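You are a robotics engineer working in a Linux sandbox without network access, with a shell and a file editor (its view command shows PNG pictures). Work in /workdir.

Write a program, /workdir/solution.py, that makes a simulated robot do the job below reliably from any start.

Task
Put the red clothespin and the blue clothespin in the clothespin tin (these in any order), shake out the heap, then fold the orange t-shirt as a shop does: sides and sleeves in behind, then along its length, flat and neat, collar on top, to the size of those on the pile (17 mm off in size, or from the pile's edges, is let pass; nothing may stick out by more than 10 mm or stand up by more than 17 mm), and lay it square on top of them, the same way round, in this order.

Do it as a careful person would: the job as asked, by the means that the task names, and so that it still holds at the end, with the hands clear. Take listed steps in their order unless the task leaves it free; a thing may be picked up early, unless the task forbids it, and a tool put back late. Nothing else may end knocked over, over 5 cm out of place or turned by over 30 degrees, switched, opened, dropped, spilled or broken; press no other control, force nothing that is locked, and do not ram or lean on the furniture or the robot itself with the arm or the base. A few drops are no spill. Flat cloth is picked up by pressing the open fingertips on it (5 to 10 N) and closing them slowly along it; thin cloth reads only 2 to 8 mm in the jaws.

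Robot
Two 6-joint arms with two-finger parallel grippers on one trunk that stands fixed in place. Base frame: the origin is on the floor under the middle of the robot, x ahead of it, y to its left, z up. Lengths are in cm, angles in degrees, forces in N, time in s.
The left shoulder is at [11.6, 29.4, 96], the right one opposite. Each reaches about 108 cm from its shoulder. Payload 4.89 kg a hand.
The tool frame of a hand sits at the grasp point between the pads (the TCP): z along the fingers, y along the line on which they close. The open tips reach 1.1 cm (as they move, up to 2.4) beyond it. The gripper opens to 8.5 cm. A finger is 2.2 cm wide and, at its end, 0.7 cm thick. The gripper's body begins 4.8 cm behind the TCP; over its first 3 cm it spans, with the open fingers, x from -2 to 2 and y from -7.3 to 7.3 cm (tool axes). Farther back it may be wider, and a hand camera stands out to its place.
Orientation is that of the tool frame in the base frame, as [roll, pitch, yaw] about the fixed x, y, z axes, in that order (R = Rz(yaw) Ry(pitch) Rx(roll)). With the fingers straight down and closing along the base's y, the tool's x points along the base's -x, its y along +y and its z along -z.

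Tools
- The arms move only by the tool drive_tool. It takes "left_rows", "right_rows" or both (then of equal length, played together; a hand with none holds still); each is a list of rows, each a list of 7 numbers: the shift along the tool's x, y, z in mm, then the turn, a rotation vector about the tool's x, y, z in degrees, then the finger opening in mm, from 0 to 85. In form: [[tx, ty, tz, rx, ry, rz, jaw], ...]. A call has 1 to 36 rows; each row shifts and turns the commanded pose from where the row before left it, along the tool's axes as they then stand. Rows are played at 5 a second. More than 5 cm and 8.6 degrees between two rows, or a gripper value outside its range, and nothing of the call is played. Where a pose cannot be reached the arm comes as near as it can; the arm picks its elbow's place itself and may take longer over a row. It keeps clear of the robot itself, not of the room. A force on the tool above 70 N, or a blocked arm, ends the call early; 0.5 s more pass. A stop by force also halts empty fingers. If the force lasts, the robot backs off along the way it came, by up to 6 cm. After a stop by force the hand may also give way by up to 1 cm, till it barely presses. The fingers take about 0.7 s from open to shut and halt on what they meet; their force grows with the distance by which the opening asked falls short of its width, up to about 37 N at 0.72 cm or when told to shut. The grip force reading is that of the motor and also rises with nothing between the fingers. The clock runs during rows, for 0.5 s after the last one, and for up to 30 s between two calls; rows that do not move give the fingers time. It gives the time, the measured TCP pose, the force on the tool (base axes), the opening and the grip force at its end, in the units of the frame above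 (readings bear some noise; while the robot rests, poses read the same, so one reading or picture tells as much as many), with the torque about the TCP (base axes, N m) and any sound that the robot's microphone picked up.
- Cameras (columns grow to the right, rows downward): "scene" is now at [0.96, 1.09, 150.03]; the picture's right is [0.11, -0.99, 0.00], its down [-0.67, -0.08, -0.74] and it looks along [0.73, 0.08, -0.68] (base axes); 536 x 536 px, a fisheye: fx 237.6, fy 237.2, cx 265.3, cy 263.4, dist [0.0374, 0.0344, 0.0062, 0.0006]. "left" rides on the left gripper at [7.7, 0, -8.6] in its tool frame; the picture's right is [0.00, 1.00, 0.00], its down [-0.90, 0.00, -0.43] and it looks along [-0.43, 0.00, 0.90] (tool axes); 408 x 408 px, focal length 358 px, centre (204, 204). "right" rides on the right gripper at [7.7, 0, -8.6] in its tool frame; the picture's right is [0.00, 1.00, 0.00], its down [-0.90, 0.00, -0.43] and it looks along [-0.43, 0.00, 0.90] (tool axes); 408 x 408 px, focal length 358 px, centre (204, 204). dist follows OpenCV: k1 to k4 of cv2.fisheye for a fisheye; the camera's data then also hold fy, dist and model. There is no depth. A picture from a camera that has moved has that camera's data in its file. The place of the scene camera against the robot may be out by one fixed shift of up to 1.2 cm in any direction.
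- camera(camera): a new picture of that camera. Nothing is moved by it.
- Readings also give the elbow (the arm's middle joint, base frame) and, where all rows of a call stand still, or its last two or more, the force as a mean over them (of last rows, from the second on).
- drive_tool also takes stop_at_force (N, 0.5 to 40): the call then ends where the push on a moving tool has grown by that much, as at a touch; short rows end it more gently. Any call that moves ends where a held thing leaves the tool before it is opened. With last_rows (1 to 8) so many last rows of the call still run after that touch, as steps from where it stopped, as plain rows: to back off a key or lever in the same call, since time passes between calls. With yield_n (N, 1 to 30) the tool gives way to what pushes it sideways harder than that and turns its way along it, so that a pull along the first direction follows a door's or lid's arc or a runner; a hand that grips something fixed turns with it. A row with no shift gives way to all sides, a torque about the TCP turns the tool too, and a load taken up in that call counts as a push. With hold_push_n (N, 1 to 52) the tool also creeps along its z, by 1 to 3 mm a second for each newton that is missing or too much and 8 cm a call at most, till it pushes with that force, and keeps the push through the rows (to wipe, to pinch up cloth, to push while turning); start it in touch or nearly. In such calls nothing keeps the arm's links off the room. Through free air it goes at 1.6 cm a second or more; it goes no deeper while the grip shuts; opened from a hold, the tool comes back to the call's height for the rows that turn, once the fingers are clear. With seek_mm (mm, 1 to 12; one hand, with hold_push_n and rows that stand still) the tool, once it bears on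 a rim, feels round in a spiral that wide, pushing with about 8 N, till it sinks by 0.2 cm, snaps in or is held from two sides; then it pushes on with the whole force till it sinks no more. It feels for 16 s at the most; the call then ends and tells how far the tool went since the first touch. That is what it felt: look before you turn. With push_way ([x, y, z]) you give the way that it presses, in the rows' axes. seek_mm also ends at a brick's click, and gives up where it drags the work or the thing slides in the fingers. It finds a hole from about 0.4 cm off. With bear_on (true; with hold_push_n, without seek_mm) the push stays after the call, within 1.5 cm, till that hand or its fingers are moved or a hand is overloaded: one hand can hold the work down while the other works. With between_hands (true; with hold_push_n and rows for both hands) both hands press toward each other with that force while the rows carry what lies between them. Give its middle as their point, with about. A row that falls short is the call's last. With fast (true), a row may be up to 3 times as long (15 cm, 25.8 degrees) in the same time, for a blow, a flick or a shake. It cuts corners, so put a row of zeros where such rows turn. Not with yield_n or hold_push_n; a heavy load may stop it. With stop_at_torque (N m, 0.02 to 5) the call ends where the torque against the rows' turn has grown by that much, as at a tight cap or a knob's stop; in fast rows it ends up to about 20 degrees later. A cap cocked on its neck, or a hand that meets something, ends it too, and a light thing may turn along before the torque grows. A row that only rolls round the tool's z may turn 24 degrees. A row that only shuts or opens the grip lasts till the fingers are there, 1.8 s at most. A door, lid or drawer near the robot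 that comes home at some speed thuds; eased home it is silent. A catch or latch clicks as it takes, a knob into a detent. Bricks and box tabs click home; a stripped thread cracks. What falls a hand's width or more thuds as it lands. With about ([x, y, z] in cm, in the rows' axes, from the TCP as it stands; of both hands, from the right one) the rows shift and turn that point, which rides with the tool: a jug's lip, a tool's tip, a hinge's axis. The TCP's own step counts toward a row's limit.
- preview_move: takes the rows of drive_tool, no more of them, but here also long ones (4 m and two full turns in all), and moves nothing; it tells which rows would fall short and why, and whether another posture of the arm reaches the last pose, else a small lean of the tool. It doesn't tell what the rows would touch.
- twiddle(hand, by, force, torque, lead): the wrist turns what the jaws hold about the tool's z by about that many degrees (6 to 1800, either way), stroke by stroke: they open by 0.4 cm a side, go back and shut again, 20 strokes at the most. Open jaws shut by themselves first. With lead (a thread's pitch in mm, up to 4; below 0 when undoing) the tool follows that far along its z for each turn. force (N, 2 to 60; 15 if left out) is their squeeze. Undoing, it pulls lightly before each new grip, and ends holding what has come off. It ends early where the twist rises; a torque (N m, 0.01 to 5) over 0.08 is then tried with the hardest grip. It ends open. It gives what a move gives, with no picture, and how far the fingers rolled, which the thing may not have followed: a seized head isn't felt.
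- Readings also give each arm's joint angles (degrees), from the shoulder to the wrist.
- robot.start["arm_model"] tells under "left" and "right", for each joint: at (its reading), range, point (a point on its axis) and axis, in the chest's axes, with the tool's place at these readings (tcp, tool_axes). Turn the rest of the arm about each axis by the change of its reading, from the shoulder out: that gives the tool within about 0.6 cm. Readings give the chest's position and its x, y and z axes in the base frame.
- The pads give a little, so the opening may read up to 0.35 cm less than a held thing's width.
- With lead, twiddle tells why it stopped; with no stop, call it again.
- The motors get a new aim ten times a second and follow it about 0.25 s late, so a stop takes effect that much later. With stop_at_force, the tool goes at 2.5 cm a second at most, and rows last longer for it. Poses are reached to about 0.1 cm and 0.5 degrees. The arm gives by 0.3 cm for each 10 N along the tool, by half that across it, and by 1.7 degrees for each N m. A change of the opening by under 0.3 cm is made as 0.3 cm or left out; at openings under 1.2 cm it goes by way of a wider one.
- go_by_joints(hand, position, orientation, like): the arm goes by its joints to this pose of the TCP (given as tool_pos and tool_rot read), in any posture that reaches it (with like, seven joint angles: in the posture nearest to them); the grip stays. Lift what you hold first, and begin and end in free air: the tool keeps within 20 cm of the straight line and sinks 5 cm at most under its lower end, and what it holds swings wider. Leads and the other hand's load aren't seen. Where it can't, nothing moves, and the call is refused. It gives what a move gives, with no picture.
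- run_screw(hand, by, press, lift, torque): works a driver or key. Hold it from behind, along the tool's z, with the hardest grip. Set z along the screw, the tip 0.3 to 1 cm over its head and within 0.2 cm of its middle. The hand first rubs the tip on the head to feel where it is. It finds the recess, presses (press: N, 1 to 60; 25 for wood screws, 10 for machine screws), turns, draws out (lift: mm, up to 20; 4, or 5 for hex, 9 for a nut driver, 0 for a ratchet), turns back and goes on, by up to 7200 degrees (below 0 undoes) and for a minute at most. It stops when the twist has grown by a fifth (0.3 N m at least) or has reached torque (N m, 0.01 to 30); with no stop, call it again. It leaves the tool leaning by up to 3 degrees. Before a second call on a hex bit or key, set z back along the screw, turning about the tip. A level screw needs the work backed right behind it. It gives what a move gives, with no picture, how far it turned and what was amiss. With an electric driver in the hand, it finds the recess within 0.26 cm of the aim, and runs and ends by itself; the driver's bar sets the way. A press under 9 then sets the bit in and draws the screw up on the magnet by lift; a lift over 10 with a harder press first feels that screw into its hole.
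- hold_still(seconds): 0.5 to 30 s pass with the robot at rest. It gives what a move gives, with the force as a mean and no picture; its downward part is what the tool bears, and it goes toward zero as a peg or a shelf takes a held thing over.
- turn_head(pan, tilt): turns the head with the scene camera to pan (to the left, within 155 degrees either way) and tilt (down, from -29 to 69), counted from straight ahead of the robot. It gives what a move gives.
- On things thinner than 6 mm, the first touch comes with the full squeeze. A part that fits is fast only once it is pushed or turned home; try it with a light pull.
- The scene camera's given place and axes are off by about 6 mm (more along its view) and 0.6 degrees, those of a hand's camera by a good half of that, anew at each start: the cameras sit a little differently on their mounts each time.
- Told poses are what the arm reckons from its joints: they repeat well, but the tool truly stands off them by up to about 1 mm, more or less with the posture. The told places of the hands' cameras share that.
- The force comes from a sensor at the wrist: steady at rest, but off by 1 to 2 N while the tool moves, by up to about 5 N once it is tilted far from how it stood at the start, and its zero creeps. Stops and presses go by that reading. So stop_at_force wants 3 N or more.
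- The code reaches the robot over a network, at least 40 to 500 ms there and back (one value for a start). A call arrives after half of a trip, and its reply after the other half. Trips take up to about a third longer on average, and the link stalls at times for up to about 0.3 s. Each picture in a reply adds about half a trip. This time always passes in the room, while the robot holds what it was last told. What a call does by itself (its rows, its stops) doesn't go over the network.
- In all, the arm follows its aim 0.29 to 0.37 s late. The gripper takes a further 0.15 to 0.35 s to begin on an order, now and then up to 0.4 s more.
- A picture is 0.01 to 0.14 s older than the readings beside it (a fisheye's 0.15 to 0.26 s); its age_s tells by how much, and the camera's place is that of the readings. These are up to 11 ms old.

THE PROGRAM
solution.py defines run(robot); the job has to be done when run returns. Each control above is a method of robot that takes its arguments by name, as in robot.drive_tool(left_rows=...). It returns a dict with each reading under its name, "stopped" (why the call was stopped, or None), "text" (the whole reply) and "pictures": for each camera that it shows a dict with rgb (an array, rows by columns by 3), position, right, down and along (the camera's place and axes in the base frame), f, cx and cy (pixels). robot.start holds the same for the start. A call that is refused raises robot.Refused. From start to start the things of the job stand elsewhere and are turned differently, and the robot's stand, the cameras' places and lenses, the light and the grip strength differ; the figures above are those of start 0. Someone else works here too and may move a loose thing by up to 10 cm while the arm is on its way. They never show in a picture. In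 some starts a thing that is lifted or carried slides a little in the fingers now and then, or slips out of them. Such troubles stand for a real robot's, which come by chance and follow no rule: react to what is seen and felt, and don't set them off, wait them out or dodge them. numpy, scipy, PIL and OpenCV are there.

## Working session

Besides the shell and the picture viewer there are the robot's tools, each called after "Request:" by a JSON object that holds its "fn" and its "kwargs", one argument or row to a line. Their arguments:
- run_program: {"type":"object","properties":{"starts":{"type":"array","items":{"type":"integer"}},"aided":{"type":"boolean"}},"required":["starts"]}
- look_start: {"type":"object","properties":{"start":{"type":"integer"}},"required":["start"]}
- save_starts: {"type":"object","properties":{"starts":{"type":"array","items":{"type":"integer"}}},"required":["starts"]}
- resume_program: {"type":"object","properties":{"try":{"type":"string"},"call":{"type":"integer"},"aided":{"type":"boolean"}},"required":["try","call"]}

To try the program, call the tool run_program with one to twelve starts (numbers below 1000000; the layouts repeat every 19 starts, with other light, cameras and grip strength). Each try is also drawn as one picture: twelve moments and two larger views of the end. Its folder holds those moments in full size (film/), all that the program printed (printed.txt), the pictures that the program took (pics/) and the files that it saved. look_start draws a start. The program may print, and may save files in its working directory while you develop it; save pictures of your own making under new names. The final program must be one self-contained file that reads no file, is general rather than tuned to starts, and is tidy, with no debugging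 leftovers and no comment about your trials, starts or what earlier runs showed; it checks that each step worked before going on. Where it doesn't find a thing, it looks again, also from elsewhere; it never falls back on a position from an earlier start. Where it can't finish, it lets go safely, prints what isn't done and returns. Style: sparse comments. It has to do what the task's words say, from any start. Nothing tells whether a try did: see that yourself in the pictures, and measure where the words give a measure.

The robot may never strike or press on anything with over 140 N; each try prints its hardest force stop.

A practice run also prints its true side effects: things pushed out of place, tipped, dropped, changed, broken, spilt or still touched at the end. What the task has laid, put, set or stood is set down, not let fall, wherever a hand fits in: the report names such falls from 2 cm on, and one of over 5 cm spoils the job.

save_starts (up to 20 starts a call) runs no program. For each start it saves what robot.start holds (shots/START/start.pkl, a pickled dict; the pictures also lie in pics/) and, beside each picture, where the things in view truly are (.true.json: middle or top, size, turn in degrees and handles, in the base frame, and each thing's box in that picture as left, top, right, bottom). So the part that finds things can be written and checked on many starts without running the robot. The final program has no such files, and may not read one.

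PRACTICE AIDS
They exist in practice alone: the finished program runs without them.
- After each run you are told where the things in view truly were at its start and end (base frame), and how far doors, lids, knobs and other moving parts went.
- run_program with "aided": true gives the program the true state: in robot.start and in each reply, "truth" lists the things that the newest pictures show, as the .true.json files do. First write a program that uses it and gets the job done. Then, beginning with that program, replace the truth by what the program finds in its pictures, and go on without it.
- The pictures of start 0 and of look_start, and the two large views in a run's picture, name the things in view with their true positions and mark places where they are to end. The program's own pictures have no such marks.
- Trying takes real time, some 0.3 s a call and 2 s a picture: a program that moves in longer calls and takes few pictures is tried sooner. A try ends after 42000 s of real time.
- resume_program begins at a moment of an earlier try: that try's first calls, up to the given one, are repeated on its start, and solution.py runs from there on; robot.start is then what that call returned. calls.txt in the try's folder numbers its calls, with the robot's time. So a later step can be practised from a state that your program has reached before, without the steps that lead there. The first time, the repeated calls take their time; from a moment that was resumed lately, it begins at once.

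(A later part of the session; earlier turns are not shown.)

View /tmp/o.png

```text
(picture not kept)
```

```bash
cd /workdir/dev; wc -l src/*.py *.py; cat src/00_core.py
```

```text
   402 src/00_core.py
    52 src/05_calib.py
   137 src/10_pins.py
   160 src/20_sight.py
   170 src/30_hands.py
   235 src/40_unfold.py
   111 src/50_fold.py
   153 src/60_stack.py
    11 build.py
   269 cloth.py
    12 devmain.py
    19 e1.py
    52 e2.py
   104 e3.py
    20 e4.py
    22 e5.py
    78 fh.py
    71 free.py
    24 geo.py
   146 jit.py
    27 kin.py
    71 lib0.py
    33 mock.py
    52 moves.py
   273 old_fold.py
    38 old_handle.py
     9 rows.py
    12 sheet.py
     9 sheet2.py
    18 sim.py
  1422 sol.py
    13 t2.py
    18 t_pins.py
    30 util.py
   245 world.py
  4518 total
import contextlib
import copy
import itertools

import cv2
import numpy as np
from scipy import ndimage, optimize, spatial, stats
from scipy.spatial.transform import Rotation
import time, pickle  #dbg
T0 = time.time()  #dbg
V = {}  #dbg

HANDS = ("left", "right")
OTHER = {"left": "right", "right": "left"}
SIDE = {"left": 1.0, "right": -1.0}
TABLE_Z = 74.0
TABLE = (58.0, 126.0, -59.0, 59.0)
TIP = 2.4
GIVE = 0.03
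UP = np.array([0.0, 0.0, 1.0])


class Trouble(Exception):
    """A step could not be carried out."""


def unit(v):
    v = np.asarray(v, float)
    return v / (np.linalg.norm(v, axis=-1, keepdims=True) + 1e-12)


def heading(v):
    return float(np.degrees(np.arctan2(v[1], v[0])))


def way(angle):
    return np.array([np.cos(np.radians(angle)), np.sin(np.radians(angle))])


def wrap(angle, period=360.0):
    return (angle + period / 2) % period - period / 2


def above(xy, height=0.0):
    return np.array([xy[0], xy[1], TABLE_Z + height])


def turn(axis, angle):
    return Rotation.from_rotvec(unit(axis) * np.radians(angle)).as_matrix()


def fingers_down(yaw=0.0, lean=0.0, toward=None):
    """Tool axes; at yaw 0 the jaws close along y. The tips lean toward the given heading."""
    x, y = way(yaw if toward is None else toward)
    return turn([y, -x, 0], lean) @ turn(UP, yaw) @ np.diag([-1.0, 1.0, -1.0])


def attitude(rot):
    """Lean (a level rotation vector) and yaw of tool axes, in degrees."""
    lean = unit(np.cross(-UP, rot[:, 2])) * np.arccos(np.clip(-rot[2, 2], -1, 1))
    upright = Rotation.from_rotvec(-lean).as_matrix() @ rot
    return np.array([*np.degrees(lean[:2]), wrap(heading(-upright[:, 0]) + 10) - 10])


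def blend(first, second, share):
    """Tool axes in between; the yaw never passes through half a turn, where the wrist ends."""
    x, y, yaw = (1 - share) * attitude(first) + share * attitude(second)
    return Rotation.from_rotvec([x, y, 0], degrees=True).as_matrix() @ fingers_down(yaw)


def angle_between(first, second):
    return np.degrees(np.arccos(np.clip((np.trace(first.T @ second) - 1) / 2, -1, 1)))


class Arm:
    """Kinematics of one arm, from the robot's own model."""

    def __init__(self, model, chest):
        self.used = [i for i, axis in enumerate(model["axis"]) if np.any(axis)]
        self.zero = np.radians(np.array(model["at"])[self.used])
        self.limits = np.radians(np.array(model["range"])[self.used])
        self.points = np.array(model["point"])[self.used] + chest
        self.axes = unit(np.array(model["axis"])[self.used])
        self.tcp = np.array(model["tcp"]) + chest
        self.tool = Rotation.from_matrix(np.array(model["tool_axes"]).T).as_matrix()
        self.foot, self.yaw = self.points[0, :2], attitude(self.tool)[2]

    def forward(self, q):
        rot, shift, points, axes = np.eye(3), np.zeros(3), [], []
        steps = Rotation.from_rotvec(self.axes * (q - self.zero)[:, None]).as_matrix()
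        for point, axis, step in zip(self.points, self.axes, steps):
            points.append(rot @ point + shift)
            axes.append(rot @ axis)
            shift = shift + rot @ (point - step @ point)
            rot = rot @ step
        return rot @ self.tcp + shift, rot @ self.tool, np.array(points), np.array(axes)

    def solve(self, tcp, rot):
        q = self.zero + np.r_[np.zeros(5), 0.7 * self.axes[5, 2] * np.radians(attitude(rot)[2] - self.yaw)]
        for _ in range(40):
            here, axes_now, points, axes = self.forward(q)
            miss = np.r_[tcp - here, 30 * Rotation.from_matrix(rot @ axes_now.T).as_rotvec()]
            if np.abs(miss).max() < 0.05:
                return q
            jac = np.vstack([np.cross(axes, here - points).T, 30 * axes.T])
            step = np.linalg.solve(jac.T @ jac + np.eye(6), jac.T @ miss)
            q = np.clip(q + step * min(1.0, 0.35 / np.abs(step).max()), *self.limits.T)
        return None

    def balls(self, tip, rot):
        """Spheres (x, y, z, radius) that cover the arm at this pose; None if it is out of reach or meets the table."""
        q = self.solve(tip - TIP * rot[:, 2], rot)
        if q is None or q[2] < np.radians(14):
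            return None
        tcp, _, (_, shoulder, elbow, wrist, bend, flange), axes = self.forward(q)
        along = rot[:, 2]
        upper = elbow + axes[1] * ((shoulder - elbow) @ axes[1])
        links = ((shoulder, upper, 6), (upper, elbow, 6.5), (elbow, wrist, 4.8), (wrist, bend, 5),
                 (bend + 0.3 * (bend - flange), flange, 5), (flange - 3 * along, tcp - 9 * along, 5),
                 (tcp - 9 * along, tcp + rot @ [7.7, 0, -9.5], 3.2), (tcp + rot @ [0, -4, -6], tcp + rot @ [0, 4, -6], 2.5),
                 (tcp - 5 * along, tcp, 2.5))
        shares = np.linspace(0, 1, 9)[:, None]
        balls = np.vstack([np.c_[start + shares * (end - start), np.full(9, radius)] for start, end, radius in links])
        x, _, z, radius = balls[:-18].T
        return None if np.any((z - radius < TABLE_Z + 1) & (x + radius > TABLE[0])) else balls

    def reaches(self, tip, rot):
        return self.balls(tip, rot) is not None


def gap(first, second):
    """Clearance between two sets of spheres."""
    if first is None or second is None:
        return -np.inf
    return (np.linalg.norm(first[:, None, :3] - second[:, :3], axis=-1) - first[:, 3:] - second[:, 3]).min()


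class Picture:
    """One camera picture with its geometry."""

    def __init__(self, data, tool=None, opening=None):
        self.rgb = np.ascontiguousarray(data["rgb"], np.uint8)
        self.place = np.array(data["position"], float)
        self.axes = np.array([data["right"], data["down"], data["along"]], float).T
        self.focal = np.array([data["f"], data.get("fy", data["f"])], float)
        self.centre = np.array([data["cx"], data["cy"]], float) - 0.5
        self.dist = data["dist"] if data.get("model") == "fisheye" else None
        self.clear = np.ones(self.rgb.shape[:2], np.uint8)
        if tool is not None:
            self.hide_fingers(*tool, opening)

    def hide_fingers(self, tip, rot, opening):
        end, gap = 0.3 - 1.3 * (opening / 8.5) ** 2.8, opening / 2
        pad = ((1.4, gap - 0.4, end), (1.4, gap + 1.2, end), (1.4, gap - 0.4, -6), (1.7, gap + 2.0, end - 3), (1.9, gap + 2.2, -6))
        knuckle = ((2.2, gap + 1.0, end - 4), (2.2, gap + 3.0, end - 4), (2.2, gap + 5.0, -6.2), (2.2, gap + 1.0, -6.2))
        for side in (1, -1):
            for part in (pad, knuckle):
                corners = np.array([(x * half, side * y, z) for x in (1, -1) for half, y, z in part])
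                hull = cv2.convexHull(self.project(tip + corners @ rot.T).astype(np.int32))
                cv2.fillConvexPoly(self.clear, hull, 0)

    def project(self, points):
        local = (np.asarray(points, float) - self.place) @ self.axes
        flat, depth = local[..., :2], local[..., 2:]
        if self.dist is None:
            return self.centre + self.focal * flat / np.maximum(depth, 0.5)
        radius = np.linalg.norm(flat, axis=-1, keepdims=True) + 1e-9
        angle = np.arctan2(radius, depth)
        bent = angle * (1 + sum(k * angle ** (2 * i + 2) for i, k in enumerate(self.dist)))
        return self.centre + self.focal * flat * bent / radius

    def rays(self, pixels):
        flat = (np.asarray(pixels, float) - self.centre) / self.focal
        if self.dist is None:
            return unit(np.concatenate([flat, np.ones_like(flat[..., :1])], -1)) @ self.axes.T
        bent = np.linalg.norm(flat, axis=-1, keepdims=True) + 1e-9
        angle = bent.copy()
        for _ in range(12):
            angle = bent / (1 + sum(k * angle ** (2 * i + 2) for i, k in enumerate(self.dist)))
        return np.concatenate([flat / bent * np.sin(angle), np.cos(angle)], -1) @ self.axes.T

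    def on_plane(self, pixels, height=0.0):
        rays = self.rays(pixels)
        return (self.place + rays * (TABLE_Z + height - self.place[2]) / rays[..., 2:])[..., :2]


class Grid:
    """A map of the table seen from above: rows run along -x, columns along -y."""

    def __init__(self, box=TABLE, cell=0.2):
        self.corner, self.cell = np.array([box[1], box[3]], float), cell
        self.shape = (int((box[1] - box[0]) / cell), int((box[3] - box[2]) / cell))
        self.xy = self.place(np.stack(np.indices(self.shape), -1))

    def place(self, cells):
        return self.corner - np.asarray(cells, float) * self.cell

    def cells(self, xy):
        return (self.corner - np.asarray(xy, float)) / self.cell

    def read(self, layer, xy):
        return ndimage.map_coordinates(layer, np.moveaxis(self.cells(np.atleast_2d(xy)), -1, 0), order=1, mode="nearest")

    def view(self, picture, height=0.0):
        """The picture laid on a level plane, and where it shows that plane."""
        points = np.dstack([self.xy, np.full(self.shape, TABLE_Z + height)])
        u, v = np.moveaxis(picture.project(points).astype(np.float32), -1, 0)
        rgb = cv2.remap(picture.rgb.astype(np.float32), u, v, cv2.INTER_LINEAR, borderMode=cv2.BORDER_REPLICATE)
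        return rgb, cv2.remap(picture.clear, u, v, cv2.INTER_NEAREST) > 0


def tints(rgb):
    """Redness and blueness (log ratios to green), and brightness."""
    logs = np.log(np.asarray(rgb, np.float32) + 4)
    return logs[..., 0] - logs[..., 1], logs[..., 2] - logs[..., 1], np.max(rgb, -1)


def blobs(mask, least=1):
    count, labels, stats, _ = cv2.connectedComponentsWithStats(mask.astype(np.uint8))
    order = sorted(range(1, count), key=lambda i: -stats[i, cv2.CC_STAT_AREA])
    return [labels == i for i in order if stats[i, cv2.CC_STAT_AREA] >= least]


def disc(radius):
    return cv2.getStructuringElement(cv2.MORPH_ELLIPSE, (2 * int(radius) + 1,) * 2)


def morph(mask, operation, radius):
    return cv2.morphologyEx(mask.astype(np.uint8), operation, disc(radius)) > 0


class Rig:
    """Moves the hands by fingertip poses in the base frame, and takes pictures."""

    def __init__(self, robot):
        self.robot, self.now = robot, robot.start
        chest = np.array(self.now["chest position"], float)
        model = self.now.get("arm_model") or DEV_MODEL  #dbg
        self.arms = {h: Arm(model[h], chest) for h in HANDS}  #dbg
        #rel self.arms = {h: Arm(self.now["arm_model"][h], chest) for h in HANDS}
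        self.jaw = {h: min(85.0, 10 * self.width(h)) for h in HANDS}
        self.mount = {h: np.zeros(6) for h in HANDS}
        self.shots, self.truth = 0, {}  #dbg
        for h in HANDS:  #dbg
            if self.now[h + "_finger_force"] > 8: self.jaw[h] = 0.0  #dbg

    def pose(self, hand):
        rot = Rotation.from_euler("xyz", self.now[hand + "_tool_rot"], degrees=True).as_matrix()
        return np.array(self.now[hand + "_tool_pos"], float) + TIP * rot[:, 2], rot

    def tip(self, hand):
        return self.pose(hand)[0]

    def width(self, hand):
        return float(self.now[hand + "_grip_width"])

    def force(self, hand):
        return np.array(self.now[hand + "_contact_force"], float)

    def holds(self, hand):
        return self.jaw[hand] == 0 and self.width(hand) > 0.04

    def give(self, hand):
        """How far the commanded pose lies beyond a hand that presses on the table."""
        push = self.force(hand)[2]
        pressing = push > 2 and self.tip(hand)[2] < TABLE_Z + 8
        return -UP * min(push * GIVE, 0.45) * pressing

    def play(self, tracks, **options):
        """Plays one (tip, axes, jaw) per row and hand; tells why it stopped, if it did."""
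        for first in range(0, len(next(iter(tracks.values()))), 36):
            rows = {}
            for hand, track in tracks.items():
                tip, rot = self.pose(hand)
                tip = tip + self.give(hand)
                rows[hand + "_rows"] = []
                for new_tip, new_rot, jaw in track[first:first + 36]:
                    shift = rot.T @ (new_tip - tip - TIP * (new_rot[:, 2] - rot[:, 2]))
                    twist = Rotation.from_matrix(rot.T @ new_rot).as_rotvec(degrees=True)
                    rows[hand + "_rows"].append([float(v) for v in (*10 * shift, *twist, np.clip(jaw, 0, 85))])
                    tip, rot, self.jaw[hand] = new_tip, new_rot, jaw
            self.now = self.robot.drive_tool(**rows, **options)
            for hand in tracks: self.say("  drive%d %s" % (len(rows[hand + "_rows"]), options or ""), hand)  #dbg
            if self.now["stopped"]: print("  stopped:", self.now["stopped"])  #dbg
            extra = [l for l in self.now["text"].split("\n") if l and not l.startswith(("t:", "left_", "right_", "left joints", "right joints", "chest", "head", "truth", "stopped"))]  #dbg
            if extra: print("  text:", extra)  #dbg
            if self.now["stopped"] or "out of reach" in self.now["text"]:
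                return self.now["stopped"] or "out of reach"
        return None

    def tracks(self, routes, step=4.5, swing=8.3, start=None):
        """Rows through the waypoints (tip, axes, jaw) of each hand; None keeps a value."""
        last = {h: (*(start[h] if start else self.pose(h)), self.jaw[h]) for h in routes}
        tracks = {h: [] for h in routes}
        for k in range(max(len(route) for route in routes.values())):
            goal, count = {}, 1
            for hand, route in routes.items():
                given = [*(route[k] if k < len(route) else ()), None, None, None]
                goal[hand] = [old if new is None else np.array(new, float) for old, new in zip(last[hand], given)]
                change = attitude(goal[hand][1]) - attitude(last[hand][1])
                length = np.linalg.norm(goal[hand][0] - last[hand][0]) + TIP * np.radians(np.linalg.norm(change[:2]))
                count = max(count, int(np.ceil(max(length / step, np.linalg.norm(change) / swing))))
            while True:
                shares = np.linspace(0, 1, count + 1)
                rots = {h: [blend(last[h][1], goal[h][1], u) for u in shares] for h in routes}
                if all(angle_between(a, b) <= swing for h in routes for a, b in zip(rots[h], rots[h][1:])):
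                    break
                count += 1
            for hand in routes:
                tip, (new_tip, _, jaw) = last[hand][0], goal[hand]
                tracks[hand] += [(tip + u * (new_tip - tip), rot, float(jaw)) for u, rot in zip(shares[1:], rots[hand][1:])]
            last = goal
        return tracks

    def clear(self, routes, start=None, margin=3.0):
        """Whether the arms can follow the routes and keep off each other. Arms not in start don't count."""
        poses = dict(start or {h: self.pose(h) for h in HANDS})
        balls = {h: self.arms[h].balls(*pose) for h, pose in poses.items()}
        if len(balls) == 2 and not start:
            margin = min(margin, max(gap(*balls.values()), 0.5) - 0.5)
        tracks = self.tracks(routes, 7, 18, poses)
        for row in reversed(list(zip(*tracks.values()))):
            balls.update({h: self.arms[h].balls(tip, rot) for h, (tip, rot, _) in zip(tracks, row)})
            if any(balls[h] is None for h in tracks):
                return False
            if len(balls) == 2 and all(b is not None for b in balls.values()) and gap(*balls.values()) < margin:
                return False
        return True

    def rest(self, hand):
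        return above((56, 44 * SIDE[hand]), 30), fingers_down(attitude(self.pose(hand)[1])[2])

    def lifted(self, hand, tip, rot):
        """A waypoint over a pose at the table, drawn in if the arm is at full stretch."""
        inward = unit(self.arms[hand].foot - tip[:2])
        places = [above(tip[:2] + back * inward, 8) for back in (0, 1, 2, 4, 7)]
        return next((place for place in places if self.arms[hand].reaches(place + [0.5, 0, 1], rot)), places[-1]), rot

    def travel(self, goals):
        """Brings empty hands to their goals through free air; a hand without one makes way if need be."""
        rise = {h: [self.lifted(h, *self.pose(h))] for h in HANDS if self.tip(h)[2] < TABLE_Z + 6.5}
        rest = {h: self.rest(h) for h in HANDS}
        plans = [{h: [goals[h]] for h in goals}, {h: [goals.get(h, rest[h])] for h in HANDS}]
        plans.append({h: [(tip + np.r_[9 * unit(self.arms[h].foot - tip[:2]), 0], *more), goals[h]] for h, (tip, *more) in goals.items()})
        for first in HANDS:
            plans.append({h: [goals.get(h, rest[h])] if h == first else [(), goals.get(h, ())] for h in HANDS})
            plans.append({h: [rest[h]] * (1 if h == first else 2) + [goals.get(h, ())] for h in HANDS})
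        for margin in (7.0, 2.5):
            for plan in plans:
                routes = {h: rise.get(h, [()] * bool(rise)) + plan.get(h, []) for h in HANDS if h in plan or h in rise}
                if self.clear(routes, margin=margin):
                    stopped = self.move(routes)
                    if stopped:
                        raise Trouble(stopped)
                    return
        raise Trouble("no clear way for the arms")

    def move(self, routes, step=4.5, swing=8.3, **options):
        return self.play(self.tracks(routes, step, swing), **options)

    def go(self, hand, tip=None, rot=None, jaw=None, **options):
        return self.move({hand: [(tip, rot, jaw)]}, **options)

    def set_jaws(self, hands, openings, **options):
        rows = [[0.0] * 6 + [float(jaw)] for jaw in openings]
        self.now = self.robot.drive_tool(**{h + "_rows": rows for h in hands}, **options)
        self.jaw.update({h: float(openings[-1]) for h in hands})
        for hand in hands: self.say("  jaws %s %s" % (list(openings), options or ""), hand)  #dbg
        if self.now["stopped"]: print("  stopped:", self.now["stopped"])  #dbg

    def look(self, camera):
        reply = self.robot.camera(camera=camera)
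        data = reply["pictures"][camera]
        self.keep(camera, reply)  #dbg
        if camera == "scene":
            return Picture(data)
        picture = remounted(Picture(data), self.mount[camera])
        picture.hide_fingers(*self.pose(camera), self.width(camera))
        return picture

    def keep(self, camera, reply):  #dbg
        things = reply.get("truth") or []  #dbg
        things = things.get("things") if isinstance(things, dict) else things  #dbg
        fresh = {t["name"]: t for t in things}  #dbg
        self.truth.update(fresh)  #dbg
        if "mesh" in fresh: self.shots += 1; return  #dbg
        with open("shot_%03d_%s.pkl" % (self.shots, camera), "wb") as f:  #dbg
            pickle.dump({"camera": camera, "data": reply["pictures"][camera], "truth": fresh, "mount": dict(self.mount), "now": {k: v for k, v in self.now.items() if k not in ("pictures", "arm_model")}}, f)  #dbg
        t = fresh.get("orange t-shirt")  #dbg
        print("  shot", self.shots, camera, t and (t["own_corners"], t["neck"], t["lies_open"], t["top_z"]))  #dbg
        self.shots += 1  #dbg

    def say(self, tag, hand):  #dbg
        print("[%.1f|%.0f]" % (self.now["t"], time.time() - T0), tag, hand, self.tip(hand).round(2).tolist(), self.now[hand + "_tool_rot"], "F", self.now[hand + "_contact_force"], "w", self.width(hand), self.now[hand + "_finger_force"], flush=True)  #dbg


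def remounted(picture, error):
    """The picture with its camera shifted and turned, in the camera's own axes."""
    moved = copy.copy(picture)
    moved.place = picture.place + picture.axes @ error[:3]
    moved.axes = picture.axes @ Rotation.from_rotvec(error[3:]).as_matrix()
    return moved
```

```bash
cd /workdir/dev; cat src/05_calib.py src/10_pins.py
```

```text
def table_matches(first, second):
    """Pixels of the same spots of the table's grain in two pictures."""
    grid = Grid(cell=0.1)
    maps, bare = [], np.ones(grid.shape, bool)
    for picture in (first, second):
        rgb, seen = grid.view(picture)
        red, blue, _ = tints(cv2.blur(rgb, (5, 5)))
        if not seen.any():
            return np.zeros((2, 0, 2))
        bare &= seen & morph(np.hypot(red - np.median(red[seen]), blue - np.median(blue[seen])) < 0.1, cv2.MORPH_CLOSE, 4)
        logs = np.log(rgb.mean(-1) + 4)
        maps.append(cv2.GaussianBlur(logs, (0, 0), 1.2) - cv2.GaussianBlur(logs, (0, 0), 6))
    half, search = 20, 18
    usable = ndimage.minimum_filter(bare, 2 * half + 17, mode="constant")
    spots = []
    for r, c in np.argwhere(usable[::15, ::15]) * 15:
        far = half + search
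        window = maps[1][max(r - far, 0):r + far + 1, max(c - far, 0):c + far + 1]
        if window.shape != (2 * far + 1,) * 2:
            continue
        score = cv2.matchTemplate(window, maps[0][r - half:r + half + 1, c - half:c + half + 1], cv2.TM_CCOEFF_NORMED)
        i, j = np.unravel_index(score.argmax(), score.shape)
        if score[i, j] > 0.7 and 0 < i < 2 * search and 0 < j < 2 * search:
            fine = [(a - b) / (2 * (a + b - 2 * top) - 1e-9) for a, top, b in (score[i - 1:i + 2, j], score[i, j - 1:j + 2])]
            moved = np.array([r + i - search, c + j - search]) + fine
            spots.append((first.project(above(grid.place((r, c)))), second.project(above(grid.place(moved)))))
    return np.array(spots).reshape(-1, 2, 2).swapaxes(0, 1)


def mount_error(pictures):
    """How a hand camera sits on its mount, from pictures of the table taken at several poses."""
    pairs = [(a, b, *table_matches(a, b)) for a, b in itertools.combinations(pictures, 2)]
    usual = np.array([0.35, 0.35, 0.5, 0.006, 0.006, 0.006])

    def misses(error):
        apart = [remounted(a, error).on_plane(here) - remounted(b, error).on_plane(there) for a, b, here, there in pairs]
        return np.r_[np.vstack(apart).ravel() / 0.04, error / usual]

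    fit = optimize.least_squares(misses, np.zeros(6), x_scale=usual, loss="soft_l1")
    print("calib", [len(p[2]) for p in pairs], (fit.x / usual).round(2), np.median(np.abs(fit.fun)) * 0.04)  #dbg
    return fit.x


def calibrate(rig):
    pictures = {h: [] for h in HANDS}
    for x, height, yaw in ((72, 26, 0), (68, 14, -75), (68, 14, 75), (68, 7, 0)):
        rig.travel({h: (above((x, 8 + 20 * SIDE[h]), height), fingers_down(yaw), 85) for h in HANDS})
        for hand in HANDS:
            pictures[hand].append(rig.look(hand))
    rig.mount = {h: mount_error(pictures[h]) for h in HANDS}


PINS = ("blue", "red")
PIN_HEIGHT = 1.5
TIN_RADIUS, TIN_HEIGHT, TIN_FLOOR = 5.5, 5.0, 0.4


def find_pin(picture, colour, height=0.0):
    """Middle and heading of the clothespin, or None."""
    grid = Grid(cell=0.1 if picture.place[2] < TABLE_Z + 30 else 0.15)
    rgb, seen = grid.view(picture, height + 0.6 * PIN_HEIGHT)
    red, blue, _ = tints(cv2.GaussianBlur(rgb, (0, 0), 1))
    mask = (red > 0.45) & (blue > -0.12 - 0.3 * red) if colour == "red" else (blue > 0.2) & (red < -0.2)
    rim = morph(~seen, cv2.MORPH_DILATE, 2)
    for blob in blobs(morph(mask & seen, cv2.MORPH_CLOSE, 0.5 / grid.cell), 5 / grid.cell ** 2):
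        middle, sides, angle = cv2.minAreaRect(grid.xy[blob].astype(np.float32))
        if 5.5 < max(sides) < 9.5 and min(sides) < 3.6 and not (blob & rim).any():
            spread = np.cov(grid.xy[blob].T)
            along = np.linalg.eigh(spread)[1][:, 1]
            mean = grid.xy[blob].mean(0)
            return mean + along * ((middle - mean) @ along), heading(along)
    return None


def find_tin(picture):
    """Middle of the tin, from the fit of its outline, or None."""
    grid = Grid(cell=0.4)
    red, blue, light = tints(cv2.GaussianBlur(picture.rgb.astype(np.float32), (0, 0), 1))
    ground, seen = grid.view(picture)
    ground_red = tints(ground)[0][seen]
    if ground_red.size < 200:
        return None
    green = np.percentile(ground_red, 20)
    grey = (red > green + 0.16) & (red < green + 0.45) & (blue > -0.5) & (blue < 0.15)
    bare = (red < green + 0.16) & (blue < 0.1)
    vote = (grey.astype(np.float32) - bare) * picture.clear
    ring = np.array([way(a) for a in range(0, 360, 10)])

    def outline(middle, radius):
        points = [above(middle + radius * r, z) for r in ring for z in (0.3, TIN_HEIGHT)]
        hull = cv2.convexHull(np.round(picture.project(points) * 8).astype(np.int32))
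        return cv2.fillConvexPoly(np.zeros_like(picture.clear), hull, 1, shift=3) > 0

    def score(middle):
        inside = outline(middle, TIN_RADIUS)
        return vote[inside].sum() - 0.5 * vote[outline(middle, TIN_RADIUS + 0.6) & ~inside].sum()

    u, v = np.moveaxis(picture.project(np.dstack([grid.xy, np.full(grid.shape, TABLE_Z + TIN_HEIGHT)])).astype(np.float32), -1, 0)
    level = cv2.remap(vote, u, v, cv2.INTER_LINEAR)
    outer = disc(1.45 * TIN_RADIUS / grid.cell).astype(np.float32)
    inner = disc(TIN_RADIUS / grid.cell).astype(np.float32)
    inner = np.pad(inner, (len(outer) - len(inner)) // 2)
    match = cv2.filter2D(level, -1, inner / inner.sum() - (outer - inner) / (outer - inner).sum(), borderType=cv2.BORDER_REPLICATE)
    if match.max() < 0.6:
        return None
    middle = grid.place(np.unravel_index(match.argmax(), match.shape))
    for stride in (1.0, 1.0, 0.5, 0.5, 0.25, 0.12):
        middle = max((middle + stride * np.array([i, j]) for i in (0, -1, 1) for j in (0, -1, 1)), key=score)
    inside = outline(middle, TIN_RADIUS) & (picture.clear > 0)
    return middle if bare[inside].mean() < 0.12 else None




def search(rig, finder, name, hands=HANDS):
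    """Looks over the table from one place after another until the finder sees its thing."""
    for hand in hands:
        for x, y, height in ((68, 38, 26), (80, 42, 28), (66, 22, 26), (62, 50, 24), (82, 20, 30)):
            rig.travel({hand: (above((x, y * SIDE[hand]), height), fingers_down(), 85)})
            found = finder(rig.look(hand))
            if found is not None:
                return found
    raise Trouble(f"the {name} is not in view")


def look_into_tin(rig):
    """The tin's middle and the clothespins that lie in it, seen from close above."""
    for _ in range(3):
        tin = search(rig, find_tin, "clothespin tin")
        hand = "left" if tin[1] > 0 else "right"
        rig.travel({hand: (above(tin, 17), fingers_down(-90 * SIDE[hand]), 85)})
        picture = rig.look(hand)
        tin = find_tin(picture)
        if tin is not None:
            pins = {colour: find_pin(picture, colour, TIN_FLOOR) for colour in PINS}
            return tin, {colour: pin[0] for colour, pin in pins.items() if pin and np.linalg.norm(pin[0] - tin) < TIN_RADIUS - 1}
    raise Trouble("the clothespin tin is not where it seemed")


def pick_pin(rig, hand, colour):
    """Takes the clothespin by its sides; tells whether it is in the fingers."""
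    pin, around = search(rig, lambda picture: find_pin(picture, colour), colour + " clothespin"), -90 * SIDE[hand]
    for _ in range(3):
        xy, rot = pin[0], fingers_down(around + wrap(pin[1] - around, 180))
        rig.travel({hand: (above(xy, 9), rot, 32)})
        pin = find_pin(rig.look(hand), colour)
        if pin is None:
            return False
        if np.linalg.norm(pin[0] - xy) < 1.5:
            break
    xy, rot = pin[0], fingers_down(attitude(rot)[2] + wrap(pin[1] - attitude(rot)[2], 180))
    rig.go(hand, above(xy, 5.5), rot)
    if not rig.go(hand, above(xy, 0.35), step=0.5, stop_at_force=8):
        rig.set_jaws([hand], [0, 0])
    rig.go(hand, above(xy, TIN_HEIGHT + 2.5))
    return rig.holds(hand)


def drop_pin(rig, hand, tin, others):
    """Sets the held clothespin down on the tin's floor, beside what lies there."""
    rot = fingers_down(-90 * SIDE[hand])
    beside = np.array([-1.25 if others and np.mean(others, 0)[0] > tin[0] else 1.25, 0])
    rig.go(hand, above(tin + beside, 13), rot)
    for height in (13, 24):
        rig.go(hand, above(tin + beside, height))
        seen = find_tin(rig.look(hand))
        if seen is not None:
            tin = seen
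            break
    rig.move({hand: [(above(tin + beside, 9),), (above(tin + beside, TIN_HEIGHT + 1),)]})
    if rig.holds(hand):
        rig.go(hand, above(tin + beside, TIN_FLOOR + 0.4), step=0.4, stop_at_force=4)
        rig.set_jaws([hand], [10 * rig.width(hand) + 10])
    rig.go(hand, above(rig.tip(hand), 10), step=2.5)


def stow_pins(rig):
    for _ in range(9):
        tin, inside = look_into_tin(rig)
        print("TIN", tin, inside)  #dbg
        missing = [colour for colour in PINS if colour not in inside]
        if not missing:
            return
        hand = "left" if tin[1] > 0 else "right"
        if pick_pin(rig, hand, missing[0]):
            drop_pin(rig, hand, tin, list(inside.values()))
    raise Trouble(f"the {missing[0]} clothespin is not in the tin")
```

```bash
cd /workdir/dev; cat src/20_sight.py
```

```text
# Half the shirt's outline: along it from the hem, and across from its middle.
HEM, ARMPIT, CUFF_LOW, CUFF, SHOULDER, COLLAR_BASE, COLLAR = np.array(
    [(0, 16), (24.8, 16), (22.5, 19.2), (30.4, 25.7), (38.4, 14.7), (42, 7.2), (43.4, 6)])
HALF = np.array([(0, 0), HEM, ARMPIT, CUFF_LOW, CUFF, SHOULDER, COLLAR_BASE, COLLAR, (42.3, 3.5), (41.9, 0)])
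PILE_HEIGHT = 4.5


def square_to(v):
    """The direction a quarter turn to the left."""
    return np.stack([-v[..., 1], v[..., 0]], -1)


def placed(points, pose):
    along = way(pose[2])
    return pose[:2] + np.asarray(points, float) @ np.array([along, square_to(along)])


def local(points, pose):
    along = way(pose[2])
    return (np.asarray(points, float) - pose[:2]) @ np.array([along, square_to(along)]).T


def resampled(loop, spacing, smooth=1):
    """Evenly spaced points of a closed line, with their outward normals."""
    loop = loop if cv2.contourArea(loop.astype(np.float32), True) > 0 else loop[::-1]
    loop = np.vstack([loop, loop[:1]])
    run = np.r_[0, np.cumsum(np.linalg.norm(np.diff(loop, axis=0), axis=1))]
    marks = np.arange(spacing / 2, run[-1], spacing)
    points = np.stack([np.interp(marks, run, values) for values in loop.T], -1)
    return points, square_to(unit(np.roll(points, smooth, 0) - np.roll(points, -smooth, 0)))


def outline_of(mask, grid):
    loop = max(cv2.findContours(mask.astype(np.uint8), cv2.RETR_EXTERNAL, cv2.CHAIN_APPROX_NONE)[0], key=len)
    edge, normal = resampled(ndimage.gaussian_filter1d(grid.place(loop[:, 0, ::-1]), 1, axis=0, mode="wrap"), 0.4, 2)
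    return edge + 0.5 * grid.cell * normal, normal


PATTERN = np.vstack([HALF, HALF[-2:0:-1] * [1, -1]])
PATTERN_AREA = cv2.contourArea(PATTERN.astype(np.float32))
SEAM, SEAM_NORMAL = resampled(PATTERN, 0.8)


def orange(rgb):
    red, blue, _ = tints(rgb)
    return (red > 0.3) & (red - blue > 0.7) & (blue < -0.1 - 0.3 * red)


class Sight:
    """The shirt's outline on a level plane: what every picture that shows a place takes for cloth."""

    grid = Grid((52, *TABLE[1:]))

    def __init__(self, pictures, height=0.3):
        grid = self.grid
        cloth, plain, shown = np.ones(grid.shape, bool), np.zeros(grid.shape, bool), np.zeros(grid.shape, bool)
        self.rgb = np.zeros((*grid.shape, 3), np.float32)  #dbg
        for picture in pictures:
            rgb, seen = grid.view(picture, height)
            self.rgb[seen] = np.where(shown[seen, None], (self.rgb[seen] + rgb[seen]) / 2, rgb[seen])  #dbg
            rgb = cv2.GaussianBlur(rgb, (0, 0), 0.7)
            dyed = orange(rgb) & seen
            parts = blobs(morph(dyed, cv2.MORPH_OPEN, 2), 25 / grid.cell ** 2)
            near = morph(morph(sum(parts, np.zeros(grid.shape)), cv2.MORPH_CLOSE, 22), cv2.MORPH_DILATE, 2)
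            inside = morph(near, cv2.MORPH_ERODE, 3)
            cloth &= ~seen | (near & dyed) | (inside & (tints(rgb)[0] > -0.03))
            plain |= dyed
            shown |= seen
        found = blobs(morph(cloth & shown, cv2.MORPH_OPEN, 1), 60 / grid.cell ** 2)
        if not found:
            raise Trouble("the t-shirt is not in view")
        self.mask = ndimage.binary_fill_holes(found[0])
        self.points = grid.xy[self.mask]
        self.middle, self.area = self.points.mean(0), len(self.points) * grid.cell ** 2
        self.depth = grid.cell * (ndimage.distance_transform_edt(self.mask) - ndimage.distance_transform_edt(~self.mask))
        self.ink = grid.xy[morph((self.depth > 0.7) & cloth & ~plain, cv2.MORPH_OPEN, 1)]
        self.whole = not (morph(self.mask, cv2.MORPH_DILATE, 2) & ~shown).any()
        self.edge, self.normal = outline_of(self.mask, grid)
        self.tree = spatial.cKDTree(np.c_[self.edge, 2 * self.normal])

    def misfit(self, pose):
        """For each point of the pattern's outline, how far the nearest edge of like direction is, and which."""
        return self.tree.query(np.c_[placed(SEAM, pose), 2 * placed(SEAM_NORMAL, pose * [0, 0, 1])])

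    def refined(self, pose):
        for reach in (3, 2, 2, 1.5, 1.2, 1, 1, 1):
            distance, nearest = self.misfit(pose)
            points, normal = placed(SEAM, pose), self.normal[nearest]
            weight = np.exp(-0.5 * (distance / reach) ** 2)[:, None]
            rows = weight * np.c_[normal, np.radians((square_to(points - pose[:2]) * normal).sum(1))]
            misses = weight[:, 0] * ((self.edge[nearest] - points) * normal).sum(1)
            pose = pose + np.linalg.solve(rows.T @ rows + 0.02 * np.eye(3), rows.T @ misses)
        return pose

    def beyond(self, pose):
        """The area of cloth that lies outside the pattern."""
        corners = np.round(self.grid.cells(placed(PATTERN, pose))[:, ::-1]).astype(np.int32)
        rest = cv2.polylines(cv2.fillPoly(self.mask.astype(np.uint8), [corners], 0), [corners], True, 0, 10)
        return rest.sum() * self.grid.cell ** 2

    def fits(self):
        """Poses (hem's middle, heading to the collar) at which the pattern follows the edge, best first."""
        guesses = []
        for angle in range(0, 360, 6):
            spin = np.array([0, 0, angle])
            i, j = np.nonzero(self.normal[::2] @ placed(SEAM_NORMAL, spin).T > 0.96)
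            shifts = self.edge[::2][i] - placed(SEAM, spin)[j] - self.middle
            votes = ndimage.gaussian_filter(np.histogram2d(*shifts.T, 100, [(-50, 50)] * 2)[0], 1)
            peaks = np.argwhere((votes == ndimage.maximum_filter(votes, 7)) & (votes > 0.8 * votes.max()))
            guesses += [(votes[tuple(peak)], np.r_[self.middle + peak - 49.5, angle]) for peak in peaks]
        scored = []
        for _, pose in sorted(guesses, key=lambda guess: -guess[0])[:30]:
            pose = self.refined(pose)
            if all(np.abs(placed(PATTERN, pose) - placed(PATTERN, other)).max() > 3 for _, other in scored):
                scored.append((0.8 * np.exp(-self.misfit(pose)[0] ** 2).sum() - 0.1 * self.beyond(pose), pose))
        return sorted(scored, key=lambda fit: -fit[0])


def extent(edge, angle):
    """The rectangle round an outline: its pose (middle of the near end, heading), length and width."""
    points = local(edge, np.array([0, 0, angle]))
    low, high = points.min(0), points.max(0)
    return np.r_[placed((low[0], (low[1] + high[1]) / 2), np.array([0, 0, angle])), angle], *(high - low)


def side_line(edge, pose, side, start, end):
    """Slope and offset of the straight line along one side of an outline, in the pose's axes."""
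    along, across = local(edge, pose).T
    chosen = (along > start) & (along < end) & (side * across > 3)
    if chosen.sum() < 8:
        raise Trouble("the cloth has no straight side")
    return stats.siegelslopes(across[chosen], along[chosen])[:2]


def squared(edge, angle):
    """The rectangle round a folded shirt that runs with its two sides."""
    pose, length, _ = extent(edge, angle)
    slope = np.mean([side_line(edge, pose, side, 0.12 * length, 0.8 * length)[0] for side in (1, -1)])
    return extent(edge, angle + np.degrees(np.arctan(slope)))


def find_pile(picture):
    """The top shirt of the pile: its pose (middle of the fold, heading to the collar), length and width, or None."""
    grid = Grid()
    rgb, seen = grid.view(picture, PILE_HEIGHT - 1.1)
    red, blue, _ = tints(cv2.GaussianBlur(rgb, (0, 0), 0.7))
    found = blobs(morph((blue - red > 0.42) & (blue > 0.05) & seen, cv2.MORPH_CLOSE, 2), 150 / grid.cell ** 2)
    if not found:
        return None
    edge = outline_of(ndimage.binary_fill_holes(found[0]), grid)[0]
    _, sides, angle = cv2.minAreaRect(edge.astype(np.float32))
    ends = [squared(edge, wrap(angle + 90 * (sides[0] < sides[1]) + half)) for half in (0, 180)]

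    def notch(end):
        along, across = local(edge, end[0]).T
        return end[1] - along[np.abs(across) < 1.5].max()

    return max(ends, key=notch)
```

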